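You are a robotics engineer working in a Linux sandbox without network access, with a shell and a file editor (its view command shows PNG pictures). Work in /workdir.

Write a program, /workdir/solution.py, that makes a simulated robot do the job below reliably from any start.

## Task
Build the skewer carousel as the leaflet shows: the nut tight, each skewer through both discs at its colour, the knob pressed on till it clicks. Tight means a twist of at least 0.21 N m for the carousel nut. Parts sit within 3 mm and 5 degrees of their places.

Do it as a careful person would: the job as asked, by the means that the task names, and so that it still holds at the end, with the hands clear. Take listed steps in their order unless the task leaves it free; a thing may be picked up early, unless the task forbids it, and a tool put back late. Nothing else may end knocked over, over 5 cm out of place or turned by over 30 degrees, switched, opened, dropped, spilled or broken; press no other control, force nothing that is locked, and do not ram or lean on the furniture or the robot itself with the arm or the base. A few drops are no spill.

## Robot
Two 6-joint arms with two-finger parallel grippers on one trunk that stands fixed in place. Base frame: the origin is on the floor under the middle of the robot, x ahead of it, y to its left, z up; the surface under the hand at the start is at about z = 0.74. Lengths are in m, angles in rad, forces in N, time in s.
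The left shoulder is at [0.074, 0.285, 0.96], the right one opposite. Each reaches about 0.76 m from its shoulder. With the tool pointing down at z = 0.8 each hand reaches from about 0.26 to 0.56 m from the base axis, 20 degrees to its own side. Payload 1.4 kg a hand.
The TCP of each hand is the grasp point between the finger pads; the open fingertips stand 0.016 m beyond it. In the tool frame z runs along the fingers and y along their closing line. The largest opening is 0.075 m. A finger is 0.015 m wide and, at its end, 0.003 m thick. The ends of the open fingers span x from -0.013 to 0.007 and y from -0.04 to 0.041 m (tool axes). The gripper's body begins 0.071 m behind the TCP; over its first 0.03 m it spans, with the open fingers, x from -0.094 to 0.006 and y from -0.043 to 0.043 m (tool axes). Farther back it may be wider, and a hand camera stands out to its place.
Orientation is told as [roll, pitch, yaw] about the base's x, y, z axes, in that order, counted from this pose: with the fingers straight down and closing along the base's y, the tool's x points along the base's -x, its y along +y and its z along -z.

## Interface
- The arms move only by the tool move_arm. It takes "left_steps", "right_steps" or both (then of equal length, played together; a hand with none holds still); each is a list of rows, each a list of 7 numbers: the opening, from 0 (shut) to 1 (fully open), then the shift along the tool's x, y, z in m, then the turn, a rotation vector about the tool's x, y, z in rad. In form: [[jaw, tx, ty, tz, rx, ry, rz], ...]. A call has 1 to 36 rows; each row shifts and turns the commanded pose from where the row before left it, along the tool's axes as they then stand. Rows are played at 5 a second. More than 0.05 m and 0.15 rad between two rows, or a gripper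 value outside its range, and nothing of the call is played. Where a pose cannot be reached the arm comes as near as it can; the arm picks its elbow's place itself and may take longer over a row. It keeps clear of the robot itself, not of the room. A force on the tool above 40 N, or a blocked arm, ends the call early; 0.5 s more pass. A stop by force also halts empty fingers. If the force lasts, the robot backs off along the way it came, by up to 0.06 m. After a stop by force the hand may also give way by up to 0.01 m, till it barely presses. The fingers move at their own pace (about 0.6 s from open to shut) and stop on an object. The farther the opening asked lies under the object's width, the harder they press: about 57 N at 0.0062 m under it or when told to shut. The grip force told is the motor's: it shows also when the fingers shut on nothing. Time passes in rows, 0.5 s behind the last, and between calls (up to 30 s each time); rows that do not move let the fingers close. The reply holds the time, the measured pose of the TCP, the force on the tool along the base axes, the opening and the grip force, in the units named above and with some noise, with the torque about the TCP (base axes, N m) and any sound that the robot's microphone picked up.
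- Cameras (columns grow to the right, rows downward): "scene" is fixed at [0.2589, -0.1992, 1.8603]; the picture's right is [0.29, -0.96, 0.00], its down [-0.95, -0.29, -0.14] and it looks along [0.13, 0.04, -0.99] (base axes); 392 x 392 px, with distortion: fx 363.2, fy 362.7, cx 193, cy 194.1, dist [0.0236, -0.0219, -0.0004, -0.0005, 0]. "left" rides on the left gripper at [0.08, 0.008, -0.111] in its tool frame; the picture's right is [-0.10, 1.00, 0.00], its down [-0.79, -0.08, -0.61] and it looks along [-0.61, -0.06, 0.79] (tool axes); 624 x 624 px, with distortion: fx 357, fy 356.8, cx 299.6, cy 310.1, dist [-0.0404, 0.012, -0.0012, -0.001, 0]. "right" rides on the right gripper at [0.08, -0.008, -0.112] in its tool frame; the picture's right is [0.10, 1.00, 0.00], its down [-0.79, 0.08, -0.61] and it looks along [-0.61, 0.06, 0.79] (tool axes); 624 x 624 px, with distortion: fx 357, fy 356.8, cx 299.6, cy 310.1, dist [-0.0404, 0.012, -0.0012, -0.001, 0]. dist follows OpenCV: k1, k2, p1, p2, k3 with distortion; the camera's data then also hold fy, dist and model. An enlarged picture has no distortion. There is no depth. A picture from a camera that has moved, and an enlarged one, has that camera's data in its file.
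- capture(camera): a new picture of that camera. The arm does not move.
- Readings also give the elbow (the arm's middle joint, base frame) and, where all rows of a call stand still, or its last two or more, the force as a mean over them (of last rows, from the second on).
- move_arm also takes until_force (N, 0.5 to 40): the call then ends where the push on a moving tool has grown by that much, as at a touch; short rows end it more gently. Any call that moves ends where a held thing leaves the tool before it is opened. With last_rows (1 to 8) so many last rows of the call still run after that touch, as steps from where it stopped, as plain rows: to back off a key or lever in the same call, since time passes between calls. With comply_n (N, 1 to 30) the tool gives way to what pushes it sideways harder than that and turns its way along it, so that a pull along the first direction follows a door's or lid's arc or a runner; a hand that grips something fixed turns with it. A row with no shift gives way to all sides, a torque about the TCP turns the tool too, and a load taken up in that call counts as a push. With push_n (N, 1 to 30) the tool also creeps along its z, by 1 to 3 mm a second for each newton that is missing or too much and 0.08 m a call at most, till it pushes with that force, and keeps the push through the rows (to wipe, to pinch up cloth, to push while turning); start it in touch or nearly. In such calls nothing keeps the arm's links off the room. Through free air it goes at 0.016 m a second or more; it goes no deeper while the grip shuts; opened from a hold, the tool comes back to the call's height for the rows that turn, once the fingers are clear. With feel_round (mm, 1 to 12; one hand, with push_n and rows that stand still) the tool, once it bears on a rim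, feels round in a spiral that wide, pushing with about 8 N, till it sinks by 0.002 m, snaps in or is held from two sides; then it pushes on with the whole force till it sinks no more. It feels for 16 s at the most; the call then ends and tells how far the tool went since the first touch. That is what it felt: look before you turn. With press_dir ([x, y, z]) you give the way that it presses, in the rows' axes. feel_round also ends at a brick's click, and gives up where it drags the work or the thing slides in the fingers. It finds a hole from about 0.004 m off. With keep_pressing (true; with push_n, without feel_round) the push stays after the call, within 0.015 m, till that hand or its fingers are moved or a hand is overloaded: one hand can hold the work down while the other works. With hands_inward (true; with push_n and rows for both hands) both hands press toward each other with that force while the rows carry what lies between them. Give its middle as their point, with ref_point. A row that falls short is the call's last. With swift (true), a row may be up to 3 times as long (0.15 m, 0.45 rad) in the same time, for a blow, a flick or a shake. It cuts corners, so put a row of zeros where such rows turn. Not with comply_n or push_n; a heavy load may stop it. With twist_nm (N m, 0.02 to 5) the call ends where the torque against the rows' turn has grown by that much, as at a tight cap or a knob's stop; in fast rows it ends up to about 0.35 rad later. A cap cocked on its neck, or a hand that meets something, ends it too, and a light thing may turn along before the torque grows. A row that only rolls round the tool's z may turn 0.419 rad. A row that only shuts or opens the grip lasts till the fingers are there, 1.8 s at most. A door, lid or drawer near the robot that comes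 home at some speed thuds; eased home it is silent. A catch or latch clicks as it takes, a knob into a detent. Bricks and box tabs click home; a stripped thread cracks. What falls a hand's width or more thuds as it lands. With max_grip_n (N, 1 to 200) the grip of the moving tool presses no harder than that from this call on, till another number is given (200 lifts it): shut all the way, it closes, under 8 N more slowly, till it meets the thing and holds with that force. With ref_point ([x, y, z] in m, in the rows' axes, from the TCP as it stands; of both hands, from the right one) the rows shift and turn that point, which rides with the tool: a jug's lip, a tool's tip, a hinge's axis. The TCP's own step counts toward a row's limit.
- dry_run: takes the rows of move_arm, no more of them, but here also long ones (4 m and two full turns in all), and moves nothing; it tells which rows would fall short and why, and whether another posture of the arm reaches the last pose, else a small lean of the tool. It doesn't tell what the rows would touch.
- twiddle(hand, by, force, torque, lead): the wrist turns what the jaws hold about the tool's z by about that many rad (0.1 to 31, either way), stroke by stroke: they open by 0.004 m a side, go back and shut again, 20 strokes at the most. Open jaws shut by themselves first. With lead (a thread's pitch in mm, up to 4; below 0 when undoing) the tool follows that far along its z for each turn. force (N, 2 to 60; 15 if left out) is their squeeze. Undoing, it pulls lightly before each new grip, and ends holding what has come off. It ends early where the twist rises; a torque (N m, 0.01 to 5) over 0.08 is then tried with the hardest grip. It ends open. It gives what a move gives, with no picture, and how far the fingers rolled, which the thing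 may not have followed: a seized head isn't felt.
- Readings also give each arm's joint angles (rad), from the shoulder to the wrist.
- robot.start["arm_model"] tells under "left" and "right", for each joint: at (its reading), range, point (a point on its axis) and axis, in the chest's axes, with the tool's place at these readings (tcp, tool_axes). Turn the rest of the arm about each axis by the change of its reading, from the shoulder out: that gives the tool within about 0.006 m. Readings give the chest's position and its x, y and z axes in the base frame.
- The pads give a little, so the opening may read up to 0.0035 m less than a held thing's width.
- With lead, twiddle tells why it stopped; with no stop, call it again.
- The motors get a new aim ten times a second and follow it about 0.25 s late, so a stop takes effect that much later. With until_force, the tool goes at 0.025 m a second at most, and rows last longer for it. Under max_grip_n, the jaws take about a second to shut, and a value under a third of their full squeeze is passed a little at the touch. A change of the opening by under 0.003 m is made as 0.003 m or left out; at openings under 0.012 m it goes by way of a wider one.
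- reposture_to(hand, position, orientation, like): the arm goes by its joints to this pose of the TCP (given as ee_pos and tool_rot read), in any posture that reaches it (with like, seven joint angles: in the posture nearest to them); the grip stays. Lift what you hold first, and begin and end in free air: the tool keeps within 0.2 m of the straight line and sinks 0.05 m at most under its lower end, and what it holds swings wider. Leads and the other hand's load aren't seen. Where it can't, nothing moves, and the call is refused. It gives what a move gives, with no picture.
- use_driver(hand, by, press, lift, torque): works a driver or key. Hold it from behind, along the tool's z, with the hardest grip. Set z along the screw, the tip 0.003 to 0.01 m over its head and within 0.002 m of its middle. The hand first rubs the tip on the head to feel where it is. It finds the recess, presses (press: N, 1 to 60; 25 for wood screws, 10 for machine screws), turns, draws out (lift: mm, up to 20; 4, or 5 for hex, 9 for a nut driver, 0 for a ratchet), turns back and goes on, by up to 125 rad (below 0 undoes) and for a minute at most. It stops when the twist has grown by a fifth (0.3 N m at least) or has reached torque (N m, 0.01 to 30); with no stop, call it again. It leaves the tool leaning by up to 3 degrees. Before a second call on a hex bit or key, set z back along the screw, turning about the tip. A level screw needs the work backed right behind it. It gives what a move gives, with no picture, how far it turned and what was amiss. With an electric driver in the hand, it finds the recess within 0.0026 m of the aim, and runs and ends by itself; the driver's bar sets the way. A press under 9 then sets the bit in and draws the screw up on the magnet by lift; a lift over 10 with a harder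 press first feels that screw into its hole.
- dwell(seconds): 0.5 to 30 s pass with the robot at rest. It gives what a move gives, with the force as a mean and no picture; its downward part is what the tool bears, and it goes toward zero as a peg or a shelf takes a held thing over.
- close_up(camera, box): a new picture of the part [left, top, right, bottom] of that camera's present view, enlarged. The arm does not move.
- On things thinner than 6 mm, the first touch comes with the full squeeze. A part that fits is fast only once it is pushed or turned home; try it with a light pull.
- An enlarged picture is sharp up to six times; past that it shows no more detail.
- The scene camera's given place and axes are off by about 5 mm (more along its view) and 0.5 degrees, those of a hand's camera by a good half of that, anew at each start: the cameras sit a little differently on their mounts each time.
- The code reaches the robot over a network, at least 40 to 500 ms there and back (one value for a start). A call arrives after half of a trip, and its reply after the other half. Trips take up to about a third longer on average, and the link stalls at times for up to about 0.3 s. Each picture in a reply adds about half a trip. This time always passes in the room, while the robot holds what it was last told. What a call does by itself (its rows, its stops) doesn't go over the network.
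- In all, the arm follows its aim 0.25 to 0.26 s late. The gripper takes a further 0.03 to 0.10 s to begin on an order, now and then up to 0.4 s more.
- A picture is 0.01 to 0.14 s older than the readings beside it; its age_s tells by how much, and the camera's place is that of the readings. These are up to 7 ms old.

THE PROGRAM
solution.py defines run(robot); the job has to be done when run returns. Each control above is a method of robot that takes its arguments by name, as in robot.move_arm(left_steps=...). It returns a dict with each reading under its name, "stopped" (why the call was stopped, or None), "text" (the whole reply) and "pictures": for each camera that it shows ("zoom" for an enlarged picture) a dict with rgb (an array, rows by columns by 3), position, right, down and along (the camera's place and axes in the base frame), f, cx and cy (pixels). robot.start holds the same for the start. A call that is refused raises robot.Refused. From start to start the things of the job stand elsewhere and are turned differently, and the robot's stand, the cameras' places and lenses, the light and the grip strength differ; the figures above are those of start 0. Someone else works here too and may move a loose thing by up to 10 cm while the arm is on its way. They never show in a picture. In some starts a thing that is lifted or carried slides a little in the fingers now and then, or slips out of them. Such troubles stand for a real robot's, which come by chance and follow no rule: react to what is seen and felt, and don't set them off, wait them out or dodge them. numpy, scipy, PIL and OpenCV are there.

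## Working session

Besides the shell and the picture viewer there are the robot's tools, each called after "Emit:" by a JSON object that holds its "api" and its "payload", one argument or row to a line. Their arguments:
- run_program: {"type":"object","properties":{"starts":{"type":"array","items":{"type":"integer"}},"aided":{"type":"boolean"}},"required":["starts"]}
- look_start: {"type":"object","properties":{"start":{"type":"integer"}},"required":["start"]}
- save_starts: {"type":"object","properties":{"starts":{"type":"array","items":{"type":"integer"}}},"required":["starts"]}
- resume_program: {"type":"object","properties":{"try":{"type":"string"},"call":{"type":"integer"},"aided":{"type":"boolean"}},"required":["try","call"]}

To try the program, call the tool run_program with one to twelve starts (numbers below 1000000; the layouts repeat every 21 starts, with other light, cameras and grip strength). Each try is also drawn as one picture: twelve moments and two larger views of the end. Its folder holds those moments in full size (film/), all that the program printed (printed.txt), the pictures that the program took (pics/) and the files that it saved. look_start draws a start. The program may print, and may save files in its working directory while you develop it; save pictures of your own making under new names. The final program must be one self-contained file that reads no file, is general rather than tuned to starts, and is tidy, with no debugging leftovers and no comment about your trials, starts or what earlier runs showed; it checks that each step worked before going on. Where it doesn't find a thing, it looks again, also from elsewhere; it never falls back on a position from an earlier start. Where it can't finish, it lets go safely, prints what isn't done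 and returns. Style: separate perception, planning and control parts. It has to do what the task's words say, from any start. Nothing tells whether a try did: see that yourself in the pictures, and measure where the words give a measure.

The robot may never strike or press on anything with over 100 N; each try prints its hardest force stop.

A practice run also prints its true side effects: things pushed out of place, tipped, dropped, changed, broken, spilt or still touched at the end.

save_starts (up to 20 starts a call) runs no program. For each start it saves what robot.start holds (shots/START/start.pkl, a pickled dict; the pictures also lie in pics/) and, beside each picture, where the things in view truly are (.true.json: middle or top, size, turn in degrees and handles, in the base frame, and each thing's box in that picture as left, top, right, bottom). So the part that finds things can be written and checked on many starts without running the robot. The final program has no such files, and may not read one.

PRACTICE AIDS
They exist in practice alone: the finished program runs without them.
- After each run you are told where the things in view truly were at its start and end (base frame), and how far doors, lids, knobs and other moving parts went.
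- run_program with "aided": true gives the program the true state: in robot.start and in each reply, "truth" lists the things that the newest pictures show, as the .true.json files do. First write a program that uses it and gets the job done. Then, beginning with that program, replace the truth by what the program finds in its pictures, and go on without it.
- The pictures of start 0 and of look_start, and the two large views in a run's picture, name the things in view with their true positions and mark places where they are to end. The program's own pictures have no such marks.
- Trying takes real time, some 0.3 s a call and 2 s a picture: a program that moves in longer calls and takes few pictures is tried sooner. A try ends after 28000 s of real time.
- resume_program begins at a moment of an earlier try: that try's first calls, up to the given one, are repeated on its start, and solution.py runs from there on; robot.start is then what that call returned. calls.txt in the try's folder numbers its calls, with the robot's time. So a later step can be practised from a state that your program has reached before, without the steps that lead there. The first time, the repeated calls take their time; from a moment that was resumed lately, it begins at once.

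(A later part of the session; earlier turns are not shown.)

```bash
cd /workdir; cat src/k_handling.py
```

```text
# ======================================================================================
# Control: taking parts, passing them on and putting them in
# ======================================================================================

class Handling:
    """Moves parts with both hands, looking and feeling at each step.

    origin: where the held part came from. lost: a thing that was not seen where the map has it.
    """

    def __init__(self, world, eyes, hands):
        self.world, self.eyes, self.hands = world, eyes, hands
        self.origin = self.lost = None

    @property
    def holder(self):
        return next((hand for hand in self.hands if hand.load is not None), None)

    @property
    def clicked(self):
        """Whether a click was heard since the last part was brought over its place."""
        return any(sound in hand.heard for hand in self.hands for sound in ('snap', 'click'))

    def sight(self, hand, thing, slack=6 * MM, detail=()):
        """The thing's pose as this hand sees it now."""
        if not self.eyes.look(hand, thing, slack, detail):
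            self.lost = thing
            raise Trouble(f'the {thing.part.name} is not where it was')
        return self.world.as_seen(thing)

    def grip(self, hand, thing, grasp, in_air=False):
        """Closes a hand on a thing, and returns how the thing then sits in it."""
        def short_of(T, distance):
            return T @ grasp @ shift(z=-distance) if in_air else backed(T @ grasp, [distance])[0]

        hand.opening = jaw_room(thing.part)
        hand.travel(short_of(thing.T, HOVER), alone=not in_air)
        hand.glide(short_of(self.sight(hand, thing, 15 * MM), 25 * MM))
        seen = self.sight(hand, thing)
        hand.settle(short_of(seen, 20 * MM), within=MM)
        blocked = hand.sink(seen @ grasp, 11) > 3 * MM
        if not blocked:
            hand.settle(seen @ grasp, within=MM, tries=2)
            hold = inverse(hand.pose) @ seen
            hand.set_jaws(0)
            trace(hand, 'shut', seen @ grasp)  # DEBUG
        self.world.remove(thing)
        if blocked or not hand.grips(thing.part):
            raise Trouble(f'the fingers missed the {thing.part.name}')
        middle = apply(hold, apply(grasp, PAD)[2] * UP)
        return pose(turn_onto(hold[:3, 2], hold[:3, 2] * [1, 0, 1]), middle * [1, 0, 1]) @ pose(p=-middle) @ hold

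    def lift(self, hand, least=0.0):
        """Raises the held part straight up until it is clear of what it stands in, on or close beside.
        Along the shaft it goes in short steps, and a part that binds there is let go."""
        part, start, heights = hand.load, hand.pose, np.arange(0, 0.21, 0.004)
        points = apply(start @ hand.hold, np.vstack([part.points, (0, 0, 0)])) + heights[:, None, None] * UP
        near = self.world.distance(points).min(1) < 12 * MM
        near &= hand.linkage.margin(hand.linkage.joints(raised(start, heights + 4 * MM))) > 0
        threaded = np.logical_and.accumulate(near & (self.world.distance(points[:, -1], fixtures=False) < 0))
        for height in heights[threaded] + 4 * MM:
            hand.glide(shift(z=height) @ start)
            trace(hand, 'lift', shift(z=height) @ start)  # DEBUG
            if gap(hand.pose, shift(z=height) @ start) > 5.5 * MM:
                self.leave(hand, jaw_room(part))
                raise Trouble(f'the {part.name} binds on the shaft')
        hand.glide(shift(z=max(least, heights[near].max(initial=0) + 5 * MM)) @ start, step=0.008)

    def pick_up(self, things, destination):
        """Takes one of the things, if possible with a hand and grasp that can also put it in."""
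        for goal, strict in ((destination, True), (destination, False), (None, True), (None, False)):
            options = []
            for thing, hand in itertools.product(things, self.hands):
                if not options or min(option[1] for option in options) > 1.5:
                    planner = hand.planner if strict else hand.planner.lenient()
                    options.append((*planner.pick(thing, goal), hand, thing))
            grasp, _, hand, thing = min(options, key=lambda option: option[1])
            if grasp is not None:
                break
        else:
            self.world.remove(things[0])
            raise Trouble(f'no hand can take the {destination.part.name}')
        print('pick', thing.part.name, hand.side, 'direct' if goal else 'HANDOVER', '' if strict else 'LENIENT', 'cost %.1f lean %.0f' % (_, math.atan2(-grasp[2, 0], -grasp[2, 2]) / DEG), 'at', thing.T[:3, 3] / MM, 'tilt %.0f' % (tilt_of(thing.T) / DEG))  # DEBUG
        try:
            hand.hold = self.grip(hand, thing, grasp)
        except Trouble:
            hand.planner.misses += [thing.T @ grasp] * (self.lost is None)
            raise
        hand.load, self.origin = thing.part, hand.pose @ hand.hold
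        self.lift(hand, 0.03)
        self.eyes.look_at_load(hand)
        return hand

    def aim(self, hand, destination):
        """Chooses how to turn the held part for its place; tells whether the hand can put it there."""
        for planner in (hand.planner, hand.planner.lenient()):
            costs = planner.placings(destination, inverse(hand.hold)[None])[0]
            if np.isfinite(costs.min()):
                hand.hold = hand.hold @ inverse(hand.load.turns[costs.argmin()])
                return True
        return False

    def hand_over(self, giver, destination):
        """Passes the held part to the other hand, in a grasp that suits its place."""
        taker, part = giver.partner, giver.load
        offer, grasp = taker.planner.meeting(giver.planner, part, giver.hold, destination)
        if offer is None and part.stem is not None:
            offer, grasp = taker.planner.meeting(giver.planner, part, giver.hold, None)
        if offer is None:
            self.put_down(giver)
            raise Trouble(f'the {part.name} needs another grasp')
        giver.travel(offer)
        self.eyes.look_at_load(giver)
        thing = Thing(part, giver.pose @ giver.hold)
        self.world.things.append(thing)
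        giver.load = None
        try:
            hold = self.grip(taker, thing, grasp, in_air=True)
        finally:
            giver.load = part
            if thing in self.world.things:
                self.world.remove(thing)
        giver.let_go(jaw_room(part))
        taker.load, taker.hold = part, hold
        giver.glide(giver.pose @ shift(z=-HOVER))
        giver.rest()
        self.eyes.look_at_load(taker)
        return taker

    def make_ready(self, hand, destination):
        """Passes the held part from hand to hand until one of them can put it in, and returns that one."""
        for _ in range(3):
            if self.aim(hand, destination):
                return hand
            hand = self.hand_over(hand, destination)
        raise Trouble(f'the {hand.load.name} sits badly in the fingers')

    def put_down(self, hand):
        """Sets the held part back where it came from, or on a free spot.
        A wide part may come down on its rim, and then swings level between the pads."""
        part = hand.load
        self.eyes.look_at_load(hand)
        for swing in (0, -10, 10, -20, 20, -30, 30) if part.flat else (0,):
            hold = pose(rot_y(swing * DEG), PAD) @ pose(p=-PAD) @ hand.hold
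            tool = hand.planner.lenient().setting_down(part, hold, self.origin)
            if tool is not None:
                break
        else:
            raise Trouble(f'there is no place for the {part.name}')
        hand.travel(shift(z=HOVER) @ tool)
        hand.hold = hold
        for offset in 2 * MM * Gate.OFFSETS[1:]:
            hand.settle(shift(*offset, HOVER - 10 * MM) @ tool, hand.hold[:3, 3])
            if hand.sink(shift(*offset) @ tool, 6) < 15 * MM:
                break
        else:
            raise Trouble(f'the {part.name} does not come down')
        self.world.things.append(Thing(part, hand.pose @ hand.hold))
        hand.let_go(jaw_room(part))
        hand.glide(backed(hand.pose, [HOVER])[0])

    def line_up(self, hand, destination):
        """Looks how the place and the held part stand to each other."""
        destination.seen = self.sight(hand, destination.foot, 12 * MM, destination.detail) @ destination.place
        if not self.eyes.look_at_load(hand):
            raise Trouble(f'the {hand.load.name} is not seen in the fingers')
        if np.isinf(hand.planner.lenient().placings(destination, inverse(hand.hold)[None])[0, 0]):
            raise Trouble(f'the {hand.load.name} has slid in the fingers')

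    def poise(self, hand, destination, height):
        """Brings the held part just above a height."""
        above = destination.tool(hand.hold, height + 5 * MM)
        if hand.pose[2, 3] > above[2, 3] + 4 * MM and hand.sink(above, 10, 5 * MM) > 6 * MM:
            raise Trouble(f'something is in the way of the {hand.load.name}')
        hand.settle(above, hand.hold[:3, 3])
        trace(hand, 'gate', above)  # DEBUG

    def gets_past(self, hand, destination, height, force):
        """Tells whether a push takes the held part well below a height."""
        depth = min(14 * MM, height - hand.load.seat)
        short = hand.sink(destination.tool(hand.hold, height - depth), force, 2 * MM)
        if short >= depth / 2: print('BLOCKED at %.1f' % (destination.height(hand.pose @ hand.hold) / MM))  # DEBUG
        return short < depth / 2

    def pass_gate(self, hand, destination, gate):
        """Lowers the held part through a narrow point; where it is stopped, tries beside."""
        for k, offset in enumerate(gate.OFFSETS):
            if gate is destination.gates[0] and (k or not hand.load.square):
                self.poise(hand, destination, gate.height)
                self.line_up(hand, destination)
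            hold, hand.hold = hand.hold, hand.hold @ gate.correction(hand.hold, offset)
            self.poise(hand, destination, gate.height)
            if self.gets_past(hand, destination, gate.height, 6):
                return
            hand.glide(destination.tool(hand.hold, gate.height + 5 * MM))
            hand.hold = hold
            self.world.loosen(destination.foot, None, 2 * MM, DEG)
        raise Trouble(f'the {hand.load.name} does not go in')

    def wriggle(self, hand, destination):
        """Turns the held part to and fro under a light push until it sinks, and keeps it turned so."""
        height = destination.height(hand.pose @ hand.hold)
        poses = [destination.tool(hand.hold, height - 4 * MM, k * 1.5 * DEG) for k in range(-8, 9)]
        path = hand.linkage.joints(np.array(poses))
        commands, allowed = hand.commands(path), np.flatnonzero(hand.linkage.margin(path) > 0)
        k, way = 8, 1 if hand.reading('ft_torque')[2] > 0 else -1
        for _ in range(24):
            if k + way not in allowed or way * hand.reading('ft_torque')[2] < -0.25:
                way = -way
            k += way * (k + way in allowed)
            stopped = hand.send([commands[k]])
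            if stopped:
                raise Trouble(stopped)
            trace(hand, 'wriggle %d' % k, poses[8])  # DEBUG
            if destination.height(hand.pose @ hand.hold) < height - 2.5 * MM:
                break
        destination.seen = destination.seen @ pose(rot_z(difference(destination.seen, hand.pose @ hand.hold)[5]))

    def works_down(self, hand, destination, force):
        """Tells whether the held part gets over the bar's tapered end. That end draws a part to the middle,
        so one that is stopped is wriggled right where it is, for as long as that gets it lower."""
        last = np.inf
        while not self.gets_past(hand, destination, BAR_TOP, force):
            hand.relax()
            x, y, height = difference(destination.seen, hand.pose @ hand.hold)[:3]
            if height > last - 0.8 * MM:
                return False
            destination.seen, last = destination.seen @ shift(x, y), height
            self.wriggle(hand, destination)
        return True

    def pass_bar_top(self, hand, destination):
        """Lowers the held part from the stud onto the square bar. Where that fails, it tries again
        with a firmer push, and with the part turned if it has stayed high on the bar's corners."""
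        for force, turn_by in ((8, 0), (12, 22), (12, -44), (12, 0)):
            self.poise(hand, destination, BAR_TOP)
            if self.works_down(hand, destination, force):
                return
            high = destination.height(hand.pose @ hand.hold) > BAR_TOP + 1.5 * MM
            self.eyes.look_at_load(hand)
            hand.sink(destination.tool(hand.hold, BAR_TOP + 8 * MM), 8)
            destination.seen = destination.seen @ pose(rot_z(high * turn_by * DEG))
        raise Trouble(f'the {hand.load.name} does not go on the bar')

    def lower(self, hand, destination):
        """Takes a part that is past the narrow points as far down as the hand can."""
        part, height = hand.load, hand.planner.release_height(destination, hand.hold)
        force, step = (10, 5 * MM) if part.square else (8, 3 * MM)
        for k in range(6):
            if k and part.square:
                if k % 2 == 0:
                    self.eyes.look_at_load(hand)
                self.wriggle(hand, destination)
            short = hand.sink(destination.tool(hand.hold, height), force, step)
            print('release at %.1f planned %.1f seat %.1f' % (destination.height(hand.pose @ hand.hold) / MM, height / MM, part.seat / MM))  # DEBUG
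            if height + short < max(height, destination.home) + 5 * MM:
                return
        raise Trouble(f'the {part.name} sticks on its way down')

    def put_in(self, hand, destination):
        """Brings the held part over its place and down, and leaves it there."""
        hand.travel(destination.foot.T @ destination.place @ shift(z=destination.hover) @ inverse(hand.hold))
        hand.heard = hand.partner.heard = ''
        self.line_up(hand, destination)
        try:
            for gate in destination.gates:
                self.pass_gate(hand, destination, gate)
            if hand.load.square:
                self.pass_bar_top(hand, destination)
            self.lower(hand, destination)
        finally:
            self.world.loosen(destination.foot, None, 2 * MM, 1.5 * DEG)
        self.leave(hand, jaw_room(hand.load))

    def press(self, foot, height):
        """Pushes down on the shaft's top with the shut fingertips, harder and harder, until it clicks."""
        tool, _, hand = min(((*hand.planner.pressing(foot.T @ shift(z=height)), hand) for hand in self.hands),
                            key=lambda option: option[1])
        if tool is None:
            raise Trouble('no hand can press there')
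        print('press', hand.side, 'lean %.0f' % (math.atan2(-tool[2, 0], -tool[2, 2]) / DEG))  # DEBUG
        hand.opening = 0.0
        hand.travel(foot.T @ shift(z=height + 30 * MM) @ tool)
        touch = self.sight(hand, foot, 8 * MM) @ shift(z=height) @ tool
        hand.settle(shift(z=5 * MM) @ touch, FINGERTIPS)
        hand.sink(touch, 6, 2 * MM)
        before = hand.reading('ft_force')[2]
        for _ in range(20):
            depth = touch[2, 3] - hand.pose[2, 3]
            if self.clicked or depth > 10 * MM or hand.reading('ft_force')[2] - before > 30:
                break
            if hand.slide(shift(z=-depth - 2.5 * MM) @ touch, step=1.3 * MM):
                break
            trace(hand, 'press', touch)  # DEBUG
        hand.relax()
        hand.glide(shift(z=30 * MM) @ touch)
        hand.set_jaws(0.03)
        self.world.loosen(foot, None, 2 * MM, DEG)

    def leave(self, hand, opening):
        """Opens the fingers and draws them back."""
        hand.let_go(opening)
        hand.glide(hand.pose @ RETREAT)

    def haul(self, foot, goal):
        """Slides the foot over the table by its shaft."""
        opening = 0.05 if foot.riders else 0.04
        grasp, _, hand = min(((*hand.planner.hauling(foot, goal, opening), hand) for hand in self.hands),
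                             key=lambda option: option[1])
        if grasp is None:
            return
        print('haul', hand.side, foot.T[:2, 3] / MM, goal[:2, 3] / MM)  # DEBUG
        hand.opening = opening
        hand.travel(foot.T @ grasp @ RETREAT)
        seen = self.sight(hand, foot, 12 * MM)
        hand.settle(seen @ grasp @ shift(z=-0.035), within=2 * MM)
        hand.glide(seen @ grasp)
        hand.settle(seen @ grasp, within=1.5 * MM, tries=2)
        hand.set_jaws(0)
        start = hand.pose
        try:
            if hand.reading('finger_gap') < 6 * MM:
                raise Trouble('the fingers missed the shaft')
            for way in np.linspace(0, (goal - seen)[:2, 3], 2 + int(gap(goal, seen) / 0.012))[1:]:
                hand.glide(shift(*way) @ start, step=0.006)
                trace(hand, 'haul', shift(*way) @ start)  # DEBUG
                if norm(hand.reading('ft_force')) > 28 or gap(hand.pose, shift(*way) @ start) > 0.035:
                    break
            hand.relax()
            hand.relax()
        finally:
            moved = hand.pose @ inverse(start)
            spot = apply(moved @ seen, grasp[2, 3] * UP)
            self.world.loosen(foot, upright([*spot[:2], TABLE], yaw_of(moved @ seen)), 5 * MM, 1.5 * DEG)
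        self.leave(hand, opening)
        self.sight(hand, foot, 12 * MM, FOOT.detail)

    def come_free(self):
        """Takes both hands off whatever they touch; a part that is still held stays in the fingers."""
        for hand in sorted(self.hands, key=lambda hand: hand.load is not None):
            hand.relax()
            if hand.load is not None and hand.grips(hand.load):
                self.lift(hand)
                continue
            if hand.load is not None:
                self.world.traces[hand.load] = hand.pose[:3, 3]
            if hand.load is not None or hand.opening == 0:
                hand.let_go(min(hand.reading('finger_gap') + 14 * MM, FULL_OPENING))
            if gap(hand.pose, hand.planner.rest()) > 0.03:
                ways = np.array([hand.pose @ RETREAT, backed(hand.pose, [0.04])[0], hand.pose])
                q = hand.linkage.joints(ways)
                ways, q = ways[hand.linkage.margin(q) > -0.02], q[hand.linkage.margin(q) > -0.02]
                room = hand.planner.beside(hand.partner.solids()).room(q, hand.opening)
                hand.slide(ways[np.minimum(room, 0.01).argmax()])

    def recover(self):
        """Comes free after a trouble. A lost thing leaves the map only once the load is carried clear of it."""
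        try:
            self.come_free()
            if self.lost is not None and self.holder is not None:
                self.holder.rest()
        finally:
            if self.lost in self.world.things:
                self.world.remove(self.lost)
            self.lost = None


class Screwing:
    """Runs the nut down its thread, stroke by stroke, and tightens it."""

    SEATED, TIGHT = 0.15, 0.3
    MOST_TURNS = 9

    def __init__(self, hand, axis, grasp, span, height):
        self.hand, self.axis, self.grasp, self.span, self.height = hand, axis, grasp, span, height
        self.idle = []

    def tool(self, angle, drop=0.0):
        return self.axis @ upright((self.height - drop) * UP, -angle) @ self.grasp

    def angle(self):
        """How far the hand has turned from the beginning of its stroke."""
        return self.span / 2 + wrap(yaw_of(self.tool(0) @ inverse(self.hand.pose)) - self.span / 2)

    def twist(self):
        """The torque about the shaft, less what the readings show while the nut runs free."""
        hand = self.hand
        lever = hand.pose[:3, 3] - self.axis[:3, 3]
        torque = hand.reading('ft_torque')[2] + np.cross(lever, hand.reading('ft_force'))[2]
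        return torque - (np.median(self.idle) if self.idle else 0.0)

    def turn(self, by, pace, **options):
        """Turns the held nut on; tells whether the twist ended that."""
        start = self.angle()
        angles = np.linspace(start, min(start + by, self.span), 2 + int(by / pace))[1:]
        poses = np.array([self.tool(a, (a - start) * PITCH / math.tau) for a in angles])
        stopped = self.hand.follow(self.hand.linkage.joints(poses), **options)
        if stopped and 'torque' not in stopped:
            raise Trouble(stopped)
        self.height = max(NUT.seat, self.height - (self.angle() - start) * PITCH / math.tau)
        trace(self.hand, 'turn %.0f h %.1f twist %.2f' % (self.angle() / DEG, self.height / MM, self.twist()), self.tool(self.angle()))  # DEBUG
        return bool(stopped)

    def take_hold(self):
        hand = self.hand
        hand.settle(self.tool(0, 0.5 * MM), within=1.2 * MM, tries=2)
        hand.set_jaws(0)
        if not hand.grips(NUT):
            raise Trouble('the fingers missed the nut')

    def swing_back(self):
        hand = self.hand
        hand.let_go(jaw_room(NUT))
        angles = np.linspace(self.angle(), 0, 2 + int(abs(self.angle()) / 0.13))[1:]
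        stopped = hand.follow(hand.linkage.joints(np.array([self.tool(a) for a in angles])))
        if stopped:
            raise Trouble(stopped)

    def run(self):
        """Returns the twist that the nut got; the hand still holds it then."""
        seated = False
        for _ in range(int(self.MOST_TURNS * math.tau / self.span)):
            self.take_hold()
            if not seated:
                pace = 0.13 if self.height > NUT.seat + 1.5 * MM else 0.07
                seated = self.turn(self.span, pace, twist_nm=self.SEATED)
                if not seated:
                    self.idle.append(self.twist() + (np.median(self.idle) if self.idle else 0.0))
            elif self.turn(min(self.span, 45 * DEG), 0.02, twist_nm=self.TIGHT):
                for _ in range(4):
                    if self.twist() < self.TIGHT:
                        self.turn(3 * DEG, 0.03)
                if self.twist() > self.TIGHT - 0.04:
                    return self.twist()
            else:
                seated = self.twist() > self.SEATED
            self.swing_back()
        raise Trouble('the nut does not get tight')
```

```bash
cd /workdir; cat src/i_hand.py src/j_scout.py
```

```text
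# ======================================================================================
# Control: one hand
# ======================================================================================

class Trouble(Exception):
    """A step did not go as planned."""


class Hand:
    """Moves one arm to true poses, allowing for what its readings miss.

    command: the joint angles that the robot aims at. sure: whether these are known; a stop shifts them.
    """

    PLAY = 0.0025

    def __init__(self, robot, side, world):
        self.robot, self.side = robot, side
        self.calibration, self.planner = world.calibrations[side], Planner(world, side)
        self.linkage = self.calibration.linkage
        self.reply, self.sense = robot.start, np.zeros(6)
        self.command, self.sure = self.read_joints, True
        self.opening = min(self.reading('finger_gap'), FULL_OPENING)
        self.load = self.hold = self.partner = None
        self.heard = ''

    def reading(self, name):
        return self.reply[self.side + '_' + name]

    @property
    def read_joints(self):
        return self.linkage.joints(read_pose(self.reply, self.side))

    @property
    def joints(self):
        q = self.read_joints
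        return q + self.calibration.correction(q, self.sense)

    @property
    def pose(self):
        return self.linkage.tool(self.joints)

    @property
    def camera(self):
        return self.pose @ self.calibration.lens

    def solids(self):
        load = [] if self.load is None else [(self.load, self.pose @ self.hold)]
        return arm_solids(self.linkage, self.joints, self.reading('finger_gap')) + load

    def grips(self, part):
        return any(-3.5 * MM < self.reading('finger_gap') - width < 1.5 * MM for width in part.widths)

    def send(self, commands, **options):
        """Plays commanded joint angles as rows; tells why the robot stopped, if it did."""
        jaw = float(np.clip(self.opening / FULL_OPENING, 0, 1))
        dense, last = [], self.command
        for q in commands:
            d = difference(*self.linkage.tool(np.array([last, q])))
            dense += list(np.linspace(last, q, 2 + int(max(norm(d[:3]) / 0.045, norm(d[3:]) / 0.14)))[1:])
            last = q
        for first in range(0, len(dense), 36):
            path = np.array([self.command] + dense[first:first + 36])
            poses, before = self.linkage.tool(path), self.read_joints
            rows = [[jaw, *difference(a, b).tolist()] for a, b in zip(poses, poses[1:])]
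            self.reply = self.robot.move_arm(**{self.side + '_steps': rows}, **options)
            self.heard += str(self.reply.get('heard') or '')
            stopped = self.reply['stopped'] or ('out of reach' if 'hand out of reach' in self.reply['text'] else None)
            passed = [] if stopped else list(path[1:-1] + before - path[0])
            for step in np.diff([before] + passed + [self.read_joints], axis=0):
                self.sense = np.clip(self.sense + step / self.PLAY, -1, 1)
            self.command = self.read_joints if stopped else path[-1]
            if stopped:
                self.sure = False
                return stopped
        return None

    def reassure(self):
        """Tells the robot anew what to aim at, so that a long move ends where it should."""
        T = self.linkage.tool(self.command)
        angles = Rotation.from_matrix(T[:3, :3] @ FINGERS_DOWN).as_euler('xyz')
        try:
            self.reply = self.robot.reposture_to(hand=self.side, position=T[:3, 3].tolist(),
                                                 orientation=angles.tolist(), like=self.reading('joint angles'))
            self.sure = not self.reply['stopped']
        except self.robot.Refused:
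            print('REPOSTURE REFUSED', sys.exc_info()[1])  # DEBUG
            self.sure = False

    def commands(self, path, keep=True):
        """What to command for a path of true joint angles. With keep, the present lead over the arm stays."""
        lead, sense, last, commands = self.command - self.read_joints, self.sense, self.joints, []
        for k, q in enumerate(path):
            sense, last = np.clip(sense + (q - last) / self.PLAY, -1, 1), q
            share = 1 if keep else 1 - (k + 1) / len(path)
            commands.append(q - self.calibration.correction(q, sense) + share * lead)
        return commands

    def follow(self, path, keep=True, **options):
        return self.send(self.commands(path, keep), **options)

    def slide(self, goal, step=0.012, **options):
        """Moves the tool along a straight line; tells why the robot stopped, if it did."""
        start = self.pose
        d = difference(start, goal)
        count = 1 + int(max(norm(d[:3]) / step, norm(d[3:]) / 0.08))
        path = self.linkage.joints(np.array([blend(start, goal, (k + 1) / count) for k in range(count)]))
        if self.linkage.margin(path).min() < -0.03:
            raise Trouble('out of reach')
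        return self.follow(path, **options)

    def glide(self, goal, **options):
        """A slide through free air."""
        stopped = self.slide(goal, **options)
        if stopped:
            raise Trouble(stopped)

    def sink(self, goal, force, step=4 * MM):
        """Slides to the goal or until something holds out against that force; tells how far it stays short.
        The joints' own friction can stop it too, so it goes on as long as that gets it on."""
        way = unit(apply(goal, PAD) - apply(self.pose, PAD))

        def short():
            return (apply(goal, PAD) - apply(self.pose, PAD)) @ way

        for k in range(7):
            before = short()
            stopped = self.slide(goal, step, until_force=force + 2 * min(k, 2))
            trace(self, 'sink', goal)  # DEBUG
            if stopped and 'as was asked' not in stopped:
                raise Trouble(stopped)
            if -way @ self.reading('ft_force') > force + 2:
                self.relax()
                break
            if short() < 1.5 * MM or (k and before - short() < 1.2 * MM):
                break
        return short()

    def rest(self):
        if gap(self.pose, self.planner.rest()) > 0.03:
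            self.travel(self.planner.rest(), alone=False)

    def travel(self, goal, alone=True):
        """Goes to a pose by a free route; with alone, the other hand first gets out of the way."""
        if alone:
            self.partner.rest()
        if not self.sure:
            self.reassure()
        q = self.linkage.joints(goal)
        load = None if self.load is None else apply(self.hold, self.load.points)
        opening = max(self.opening, self.reading('finger_gap'))
        planner = self.planner.beside(self.partner.solids())
        way = planner.route(self.joints, q, opening, load) if self.linkage.margin(q) > 0 else None
        if way is None:
            raise Trouble('no free route')
        path = []
        for a, b in zip(way, way[1:]):
            share = np.linspace(0, 1, 1 + len(self.planner.leg(a, b, 0.035 if load is None else 0.025)))[1:, None]
            path += list(a + (b - a) * (share + share ** 2 * (3 - 2 * share)) / 2)
        stopped = self.follow(path, keep=False)
        trace(self, 'travel', goal)  # DEBUG
        if stopped or gap(self.pose, goal) > 0.02:
            self.command, self.sure = self.read_joints, False
            raise Trouble(stopped or 'the arm fell short')

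    def settle(self, goal, point=PAD, within=0.8 * MM, tries=4):
        """Corrects the pose until a point of the tool frame is where the goal has it."""
        for k in range(tries):
            now = self.pose
            if norm(apply(now, point) - apply(goal, point)) < within and norm(difference(now, goal)[3:]) < 0.01:
                return
            self.glide(blend(now, goal, 0.7 if k else 1.0))

    def set_jaws(self, opening, **options):
        self.opening = opening
        self.send([self.command] * 2, **options)

    def relax(self):
        """Lets the command go to where the arm is, so that nothing is pushed."""
        self.send([self.read_joints])

    def let_go(self, opening):
        self.relax()
        self.set_jaws(opening)
        self.load = None


# ======================================================================================
# Control: moving the cameras to find things
# ======================================================================================

class Scout:
    """Finds the missing things of the job and enters them in the map."""

    ROUNDS, HINTS_TRIED = 3, 4
    BEARINGS = [(-32, 32), (45, -10), (-45, 10)]

    def __init__(self, world, eyes, hands, foot):
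        self.world, self.eyes, self.hands, self.foot = world, eyes, hands, foot
        self.missing, self.glances, self.views, self.in_vain, self.rounds = [], [], None, [], 0

    def take_stock(self):
        lacking = list(KIT)
        for part in ([thing.part for thing in self.world.things] + [part for part, _ in self.foot.riders]
                     + [hand.load for hand in self.hands]):
            if part in lacking:
                lacking.remove(part)
        self.missing = [self.foot] * (self.foot not in self.world.things) + [Thing(part) for part in lacking]

    def face(self, target, bearing, hands=None, distance=0.21):
        """Brings the camera that suits best before a point, and returns its hand."""
        choices = [(*hand.planner.viewpoint(target, bearing, hand.reading('finger_gap'), distance), hand)
                   for hand in hands or [hand for hand in self.hands if hand.load is None]]
        T, _, hand = min(choices, key=lambda c: c[1] + 10 * norm(target - c[2].linkage.base))
        if T is None:
            raise Trouble('no viewpoint')
        hand.travel(T)
        return hand

    def look_around(self):
        self.glances, self.views = [], None
        for hand in sorted(self.hands, key=lambda hand: -gap(hand.pose, hand.planner.rest())):
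            for T in hand.planner.outlooks(self.rounds):
                hand.travel(T)
                self.glances.append(self.eyes.glance(hand))
        self.rounds += 1

    def look_near(self, place):
        self.glances, self.views, hands = [], None, None
        for bearing in (-30 * DEG, 0, 30 * DEG):
            hands = [self.face(np.r_[place[:2], BOARD], bearing, hands, 0.3)]
            self.glances.append(self.eyes.glance(hands[0]))

    def overviews(self):
        if self.views is None:
            self.views = [Overview(picture, self.eyes.camera(picture)) for picture in self.glances]
        return self.views

    def hints(self, thing):
        """Poses at which the thing may be, and their ranks. A laden foot shows by its topmost flat part.
        A part that got lost is likely near its trace, and may lie on top of another."""
        part = top = thing.part
        level = TABLE if part is FOOT else BOARD - 2 * MM
        for rider, T in thing.riders:
            top, level = (rider, TABLE + T[2, 3]) if rider.flat else (top, level)
        poses, ranks = likely_places(top, self.overviews(), level)
        if part is FOOT:
            poses[:, :3, :3], poses[:, 2, 3] = rot_z(yaw_of(thing.T)), TABLE
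        if part not in self.world.traces:
            return poses, ranks
        for middle, radius in self.world.plates() if part is not FOOT else ():
            level = middle[2] + (12 if part.flat else 4) * MM
            more, scores = likely_places(part, self.overviews(), level, middle[:2] + [[-radius], [radius]])
            over = norm((more[:, :3, :3] @ part.core + more[:, :3, 3] - middle)[:, :2], axis=1) < radius
            poses, ranks = np.concatenate([poses, more[over]]), np.r_[ranks, scores[over]]
        return poses, ranks + 0.25 * (norm((poses[:, :3, 3] - self.world.traces[part])[:, :2], axis=1) < 0.15)

    def examine(self, kin, hint, bearings):
        """Looks from two sides at a place. Returns which of the kindred things is there, with its views."""
        part = kin[0].part
        slack = 0.045 if part.flat else 0.012 if part in SKEWERS and tilt_of(hint) < 0.1 else 0.018
        distance = 0.19 + 1.1 * part.shape.radius + 0.3 * part.shape.height
        poses = {thing: rest_poses(thing.part, hint) for thing in kin}
        hand = self.face(apply(hint, part.middle), bearings[0] * DEG, distance=distance)
        first = self.eyes.picture(hand, np.vstack([apply(T, part.points) for T in poses[kin[0]]]), slack)
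        trials = [(thing, fit) for thing in kin for fit in self.eyes.recognise(first, thing, poses[thing], slack)[:3]]
        debug(self.eyes, [first], *max(((t.shape.plain(), f, 'first ' + t.part.name) for t, f in trials), key=lambda x: x[1].score))  # DEBUG
        trials = [(thing, fit, self.eyes.camera(first) @ fit.T) for thing, fit in trials if fit.score > Eyes.SEEN]
        if not trials:
            return None, []
        thing, _, T = max(trials, key=lambda trial: trial[1].merit)
        self.face(apply(T, thing.part.middle), bearings[1] * DEG, [hand], distance)
        second = self.eyes.picture(hand, apply(T, thing.part.points), 0.7 * slack)
        keep('examine', part.name, hint, [first, second], self.eyes)  # DEBUG
        pairs = [(thing, fit, self.eyes.recognise(second, thing, [T], 0.7 * slack)[0]) for thing, fit, T in trials]
        thing, *fits = max(pairs, key=lambda pair: pair[1].merit * pair[2].merit)
        print('   pairs', ' | '.join('%s %d %.2f %.2f' % (t.part.name, tilt_of(self.eyes.camera(first) @ a.T) / DEG, a.score, b.score) for t, a, b in pairs))  # DEBUG
        views = list(zip((first, second), fits))
        return (thing, views) if self.eyes.believable(thing, views) else (None, [])

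    def enter(self, thing, views):
        fits = self.eyes.turned(thing, views)
        thing.T = self.eyes.camera(views[0][0]) @ fits[0].T
        thing.memory = thing.T, spread(0.1, 1.0)
        self.world.things.append(thing)
        self.missing.remove(thing)
        for (picture, _), fit in zip(views, fits):
            self.eyes.note(thing, picture, fit)
            debug(self.eyes, [picture], thing.shape, fit, 'found ' + thing.part.name)  # DEBUG

    def study(self, thing):
        """More views of a large thing, which also tell the arms' errors. They count only if the hand that found it
        sees it at the same place in the end; tells whether it did."""
        finder = next(hand for hand in self.hands if hand.side == thing.sightings[-1].side)
        bearings = (0, -32, 32) if thing.part is FOOT and finder.partner.load is None else ()
        self.views, stayed = None, False
        try:
            for hand, bearing in [(finder.partner, a) for a in bearings] + [(finder, 0)]:
                self.face(apply(thing.T, thing.part.middle), bearing * DEG, [hand], 0.3 if thing.part is FOOT else 0.22)
                detail = thing.part.detail if bearing == 0 else ()
                seen = self.eyes.look(hand, thing, 0.012 if hand is finder else 0.045, detail)
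            stayed = seen
        finally:
            if not stayed:
                thing.sightings = []
                self.world.remove(thing)
                self.world.solve()
        return stayed

    def search(self, thing):
        """Tries the likeliest places that the latest glances show; one that was tried in vain ranks lower."""
        part = thing.part
        others = [other for pair in LOOK_ALIKES if part in pair for other in pair if other is not part]
        kin = [thing] + [next((t for t in self.missing if t.part is other), Thing(other)) for other in others]
        poses, ranks = self.hints(thing)
        cores = poses[:, :3, :3] @ part.core + poses[:, :3, 3]
        for _ in range(self.HINTS_TRIED):
            free = self.world.distance(cores, fixtures=False) > min(0.6 * part.shape.radius, 10 * MM)
            if thing not in self.missing or not free.any():
                return
            spots = np.reshape([spot for other, spot in self.in_vain if other is part], (-1, 3))
            tries = (norm(cores[:, None] - spots, axis=2) < 25 * MM).sum(1)
            k = np.where(free, ranks - 0.25 * tries, -np.inf).argmax()
            self.in_vain.append((part, cores[k]))
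            found, views = self.examine(kin, poses[k], self.BEARINGS[tries[k] % 3])
            if found in self.missing:
                self.in_vain.pop()
                self.enter(found, views)

    def find(self, wanted):
        """Searches for all that is missing, and again from elsewhere while one of the wanted parts is."""
        self.take_stock()
        try:
            for round_ in range(self.ROUNDS):
                if not any(thing.part in wanted for thing in self.missing):
                    break
                near = round_ != 1 and len(wanted) == 1 and wanted[0] in self.world.traces
                things = [thing for thing in self.missing if thing.part is wanted[0] or not near]
                for k, thing in enumerate(things):
                    self.world.floor = BOARD + 5 * MM + max([t.shape.height for t in self.missing] + [0.04])
                    if k == 0:
                        self.look_near(self.world.traces[wanted[0]]) if near else self.look_around()
                    if thing in self.missing:
                        self.search(thing)
                        if thing.part.flat and thing not in self.missing and not self.study(thing):
                            self.missing.insert(0, thing)
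                        if self.foot in self.missing:
                            break
        finally:
            self.world.floor = TABLE
        if not self.world.fixtures:
            racked = [thing for thing in self.world.things if thing.part in SKEWERS and tilt_of(thing.T) < 0.2]
            self.world.fixtures = find_boards(self.overviews()) + ([rack_under(racked)] if len(racked) > 1 else [])
        self.views = None

    def need(self, part):
        """The things of this kind that stand about; searches if the map has none."""
        if not any(thing.part is part for thing in self.world.things):
            self.find([part])
        things = [thing for thing in self.world.things if thing.part is part]
        if not things:
            raise Trouble(f'no {part.name} is to be seen')
        return things
```

```bash
cd /workdir; ls runs/068_start35 runs/068_start35/film; grep -an "FORCED DROP long" runs/068_start35/log.txt; awk '/FORCED DROP long/{f=1} f' runs/068_start35/log.txt | cut -c1-200 | head -120
```

```text
runs/068_start35:
calls.txt
cp_1.pkl
cp_2.pkl
cp_3.pkl
cp_4.pkl
cp_fail1.pkl
cp_fail2.pkl
cp_fail3.pkl
cp_fail4.pkl
cp_fail5.pkl
cp_fail6.pkl
cp_fail7.pkl
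cp_fail8.pkl
cp_fail9.pkl
dbg
film
film.png
glances.pkl
log.txt
pics
printed.txt
solution.py

runs/068_start35/film:
00_0s.png
01_29s.png
02_77s.png
03_115s.png
04_156s.png
05_216s.png
06_301s.png
07_379s.png
08_474s.png
09_584s.png
10_758s.png
11_925s.png
352:FORCED DROP long spacer share 0.67 at [473.8 193.2 947.3]
FORCED DROP long spacer share 0.67 at [473.8 193.2 947.3]
   HEARD thud at call 361 t=680
    c362 l travel off [114.   79.1 -34.9] rot 23.1 F [ 0.9 -0.3 -0.2] Mz -0.05 gap 0.0
Trouble at "put the long spacer on": FORCED: the held thing left the tool
   at call 362 travel < put_in < put < install < attempt
    c369 l travel off [ 1.1 -0.1  1. ] rot 0.5 F [-3.   0.3 -0.8] Mz 0.05 gap 13.9
    c371 l travel off [-0.8 -0.1 -0.6] rot 0.6 F [ 3.8 -0.7 -0.4] Mz -0.04 gap 13.9
    c373 l travel off [ 0.8 -0.5  0.7] rot 0.7 F [-4.2  2.3 -1.5] Mz -0.03 gap 13.9
    c375 l travel off [-0.9  0.8 -0.2] rot 0.4 F [ 3.1 -1.5 -0.5] Mz 0.06 gap 13.9
  [95 c376 l] first long spacer 0.84 tilt 89.6 err [-12.8   3.4  -0. ] yaw 12.0 true tilt 90
    c377 l travel off [ 0.5 -0.5  0.3] rot 0.1 F [ 2.6 -1.3  0.4] Mz -0.02 gap 13.9
   pairs long spacer 89 0.84 0.80 | long spacer 90 0.82 0.79
   believe low -0 hue 1.00 apart 0.2 0.1
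  [96 c378 l] found long spacer 0.85 tilt 89.7 err [-12.8   3.4  -0. ] yaw 44.8 true tilt 90
  [97 c378 l] found long spacer 0.82 tilt 89.6 err [-12.8   3.4  -0.1] yaw 44.2 true tilt 90
pick long spacer left direct LENIENT cost 6.6 lean -100 at [449.8 200.3 753.8] tilt 90
    c379 l travel off [ 1.5 -0.2  0.6] rot 0.5 F [-4.3  0.2  0.4] Mz 0.01 gap 42.0
  [98 c380 l] look long spacer 0.73 tilt 91.3 err [-14.1   3.8   0.1] yaw -44.8 true tilt 90 change [ 1.  -0.4  1.4] [-0.5 -1.8 -0.2]
  [99 c382 l] look long spacer 0.78 tilt 89.2 err [-15.    3.1   1.1] yaw 44.9 true tilt 90 change [-0.3 -1.2  0.9] [0.4 0.5 0.4]
    c387 l sink off [-1.3  1.1  0.7] rot 0.4 F [0.5 0.8 0.1] Mz -0.03 gap 42.0
    c390 l shut off [-0.7 -0.  -1. ] rot 0.2 F [-1.8  1.   0.7] Mz -0.01 gap 26.7
  [100 c392 l] load long spacer 0.76 tilt 89.5 err [-13.4   3.6   1.2] yaw 44.4 true tilt 90 change [-0.3  0.   0.3] [ 0.7 -0.7  0. ]
    c394 l travel off [-1.3  1.1 -2.2] rot 0.9 F [0.  0.2 1.9] Mz 0.01 gap 26.7
  [101 c396 l] look foot 0.15 tilt 4.1 err [-19.5  20.1  17.6] yaw -0.7 true tilt 0 change [-6.9 10.9 17.9] [-4.1  0.5  0.3]
Trouble at "put the long spacer on": the foot is not where it was
   at call 396 sight < line_up < put_in < put < install < attempt
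    c401 l travel off [ 1.1  0.4 -0. ] rot 0.3 F [ 0.1 -1.5 -2.6] Mz 0.00 gap 26.7
    c403 r travel off [ 1.9 -0.6 -2. ] rot 0.2 F [0.4 1.4 1.4] Mz 0.01 gap 39.9
    c405 r travel off [-0.5 -2.  -3.6] rot 0.5 F [2.  3.3 2.2] Mz -0.02 gap 39.9
    c407 r travel off [-0.1 -0.2 -2.5] rot 0.6 F [1.7 2.6 0.6] Mz -0.06 gap 39.9
    c409 r travel off [ 1.7  0.  -1.8] rot 0.1 F [-2.1 -5.6 -2.5] Mz 0.03 gap 39.9
  [102 c410 r] first foot 0.79 tilt 0.4 err [-13.8   3.6   1.2] yaw -0.5 true tilt 0
    c411 r travel off [-0.5 -2.  -3.6] rot 1.0 F [3.7 3.2 0.9] Mz -0.08 gap 39.9
   pairs foot 0 0.79 0.69
   believe low 0 hue 1.00 apart 2.6 0.1
  [103 c412 r] found foot 0.78 tilt 0.4 err [-13.5   3.1   1. ] yaw -0.2 true tilt 0
  [104 c412 r] found foot 0.68 tilt 0.3 err [-12.    1.9   0.1] yaw -1.2 true tilt 0
    c413 r travel off [ 0.6 -0.3 -1.8] rot 0.4 F [-2.5 -2.7 -0.8] Mz 0.05 gap 39.9
  [105 c415 r] look foot 0.72 tilt 0.3 err [-12.6   2.7   1.2] yaw -0.9 true tilt 0 change [-0.   0.5  1.2] [-0.1  0.1 -0.3]
    c417 r travel off [-0.4 -1.6 -1.2] rot 0.6 F [ 0.7  0.3 -0.8] Mz 0.02 gap 39.9
    c419 l travel off [-0.7  2.1 -2.1] rot 1.1 F [-0.1  0.3  1.6] Mz 0.06 gap 26.7
  [106 c421 l] look foot 0.33 tilt 0.4 err [-15.4  11.8   0.3] yaw -0.1 true tilt 0 change [-1.5  8.9  0.3] [-0.5 -0.3  0.6]
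Trouble at "put the long spacer on": the foot is not where it was
   at call 421 sight < line_up < put_in < put < install < attempt
    c426 l travel off [ 1.  -0.1 -0.5] rot 0.3 F [0.7 2.2 1.1] Mz -0.03 gap 26.7
  [107 c427 l] load long spacer 0.76 tilt 74.1 err [-9.8  1.4  5.4] yaw 36.1 true tilt 105 change [ 0.6 -0.1 -0. ] [ 0.1 -0.6 -0.1]
Trouble at "put the long spacer on": there is no place for the long spacer
   at call 427 put_down < attempt
    c432 r travel off [ 1.1 -1.8 -3.6] rot 0.4 F [-3.2 -4.6 -3. ] Mz 0.05 gap 39.9
    c434 r travel off [ 0.3 -1.  -4. ] rot 1.0 F [1.7 2.4 0.4] Mz -0.02 gap 39.9
    c436 r travel off [ 1.2 -2.1 -1.3] rot 0.8 F [-3.  -0.8 -0.2] Mz -0.01 gap 39.9
    c438 r travel off [ 1.3 -0.9 -2.6] rot 0.3 F [-2.1 -4.7 -2.6] Mz 0.03 gap 39.9
  [108 c439 r] first foot 0.79 tilt 0.4 err [-13.5   3.1   0.7] yaw -0.7 true tilt 0
    c440 r travel off [-0.3 -1.4 -3.2] rot 0.7 F [3.3 2.6 1.5] Mz -0.02 gap 39.9
   pairs foot 0 0.79 0.69
   believe low -0 hue 1.00 apart 2.2 0.1
  [109 c441 r] found foot 0.78 tilt 0.3 err [-13.3   2.7   0.7] yaw -0.2 true tilt 0
  [110 c441 r] found foot 0.67 tilt 0.3 err [-12.    1.4   0.1] yaw -1.7 true tilt 0
    c442 r travel off [ 0.8 -1.1 -3.5] rot 0.5 F [2.6 2.9 1.6] Mz 0.06 gap 39.9
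  [111 c444 r] look foot 0.73 tilt 0.2 err [-12.8   2.6   1.4] yaw -1.0 true tilt 0 change [-0.2  0.8  1.4] [-0.   0.1 -0.1]
    c446 r travel off [-1.  -1.7 -1.3] rot 0.6 F [ 0.  -1.6  1.5] Mz -0.01 gap 39.9
    c448 l travel off [-0.8  0.8 -3.7] rot 1.3 F [ 2.8  0.5 -0.1] Mz 0.00 gap 26.7
  [112 c450 l] look foot 0.34 tilt 1.1 err [-16.6   9.8   0.6] yaw -0.5 true tilt 0 change [-4.   6.5  0.6] [-1.   0.5  0.4]
Trouble at "put the long spacer on": the foot is not where it was
   at call 450 sight < line_up < put_in < put < install < attempt
    c455 l travel off [ 1.3  0.2 -1.4] rot 0.5 F [ 0.  -2.5 -2.8] Mz -0.03 gap 26.7
  [113 c456 l] load long spacer 0.75 tilt 74.1 err [-10.4   1.5   4.9] yaw 35.7 true tilt 105 change [ 0.1 -0.  -0. ] [ 0.  -0.2 -0. ]
Trouble at "put the long spacer on": there is no place for the long spacer
   at call 456 put_down < attempt
    c461 r travel off [ 0.3  0.1 -2.3] rot 0.5 F [-4.  -5.9 -3. ] Mz 0.03 gap 39.9
    c463 r travel off [ 0.7 -0.8 -3.7] rot 1.1 F [1.5 2.1 1.4] Mz -0.06 gap 39.9
    c465 r travel off [ 1.9 -1.6 -2.1] rot 0.8 F [-3.6 -2.  -1.5] Mz -0.03 gap 39.9
    c467 r travel off [ 1.  -0.1 -3.2] rot 0.3 F [-1.4 -3.4 -2.3] Mz 0.02 gap 39.9
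  [114 c468 r] first foot 0.80 tilt 0.3 err [-13.2   2.3   0.7] yaw -0.7 true tilt 0
    c469 r travel off [-0.1 -1.4 -3.4] rot 0.7 F [4.  3.7 1.3] Mz -0.05 gap 39.9
   pairs foot 0 0.80 0.70
   believe low -0 hue 1.00 apart 1.7 0.1
  [115 c470 r] found foot 0.78 tilt 0.3 err [-13.1   2.1   0.7] yaw 0.9 true tilt 0
  [116 c470 r] found foot 0.68 tilt 0.2 err [-12.1   1.2  -0.2] yaw 0.2 true tilt 0
    c471 r travel off [ 0.2 -1.8 -3.2] rot 0.4 F [-2.9 -3.6 -0.2] Mz 0.05 gap 39.9
  [117 c473 r] look foot 0.72 tilt 0.2 err [-12.7   2.3   0.5] yaw -1.0 true tilt 0 change [-0.3  0.8  0.6] [-0.1  0.1 -1.5]
    c475 r travel off [ 0.1 -1.2 -1.3] rot 0.6 F [ 0.5 -1.8  1.4] Mz -0.02 gap 39.9
    c477 l travel off [-1.1 -1.3 -3.9] rot 1.2 F [ 1.6  0.6 -1.7] Mz -0.02 gap 26.7
  [118 c479 l] look foot 0.25 tilt 0.8 err [-15.7   5.6   0.5] yaw 0.0 true tilt 0 change [-3.4  3.   0.5] [-0.7  0.4  0.2]
Trouble at "put the long spacer on": the foot is not where it was
   at call 479 sight < line_up < put_in < put < install < attempt
  [119 c483 l] load long spacer 0.83 tilt 1.7 err [-10.7   2.1  -0.1] yaw -0.1 true tilt 178 change [ 0.1 -0.  -0. ] [-0.  -0.1 -0. ]
Trouble at "withdraw": there is no place for the long spacer
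   at call 483 put_down < withdraw < attempt
STOPPED
```

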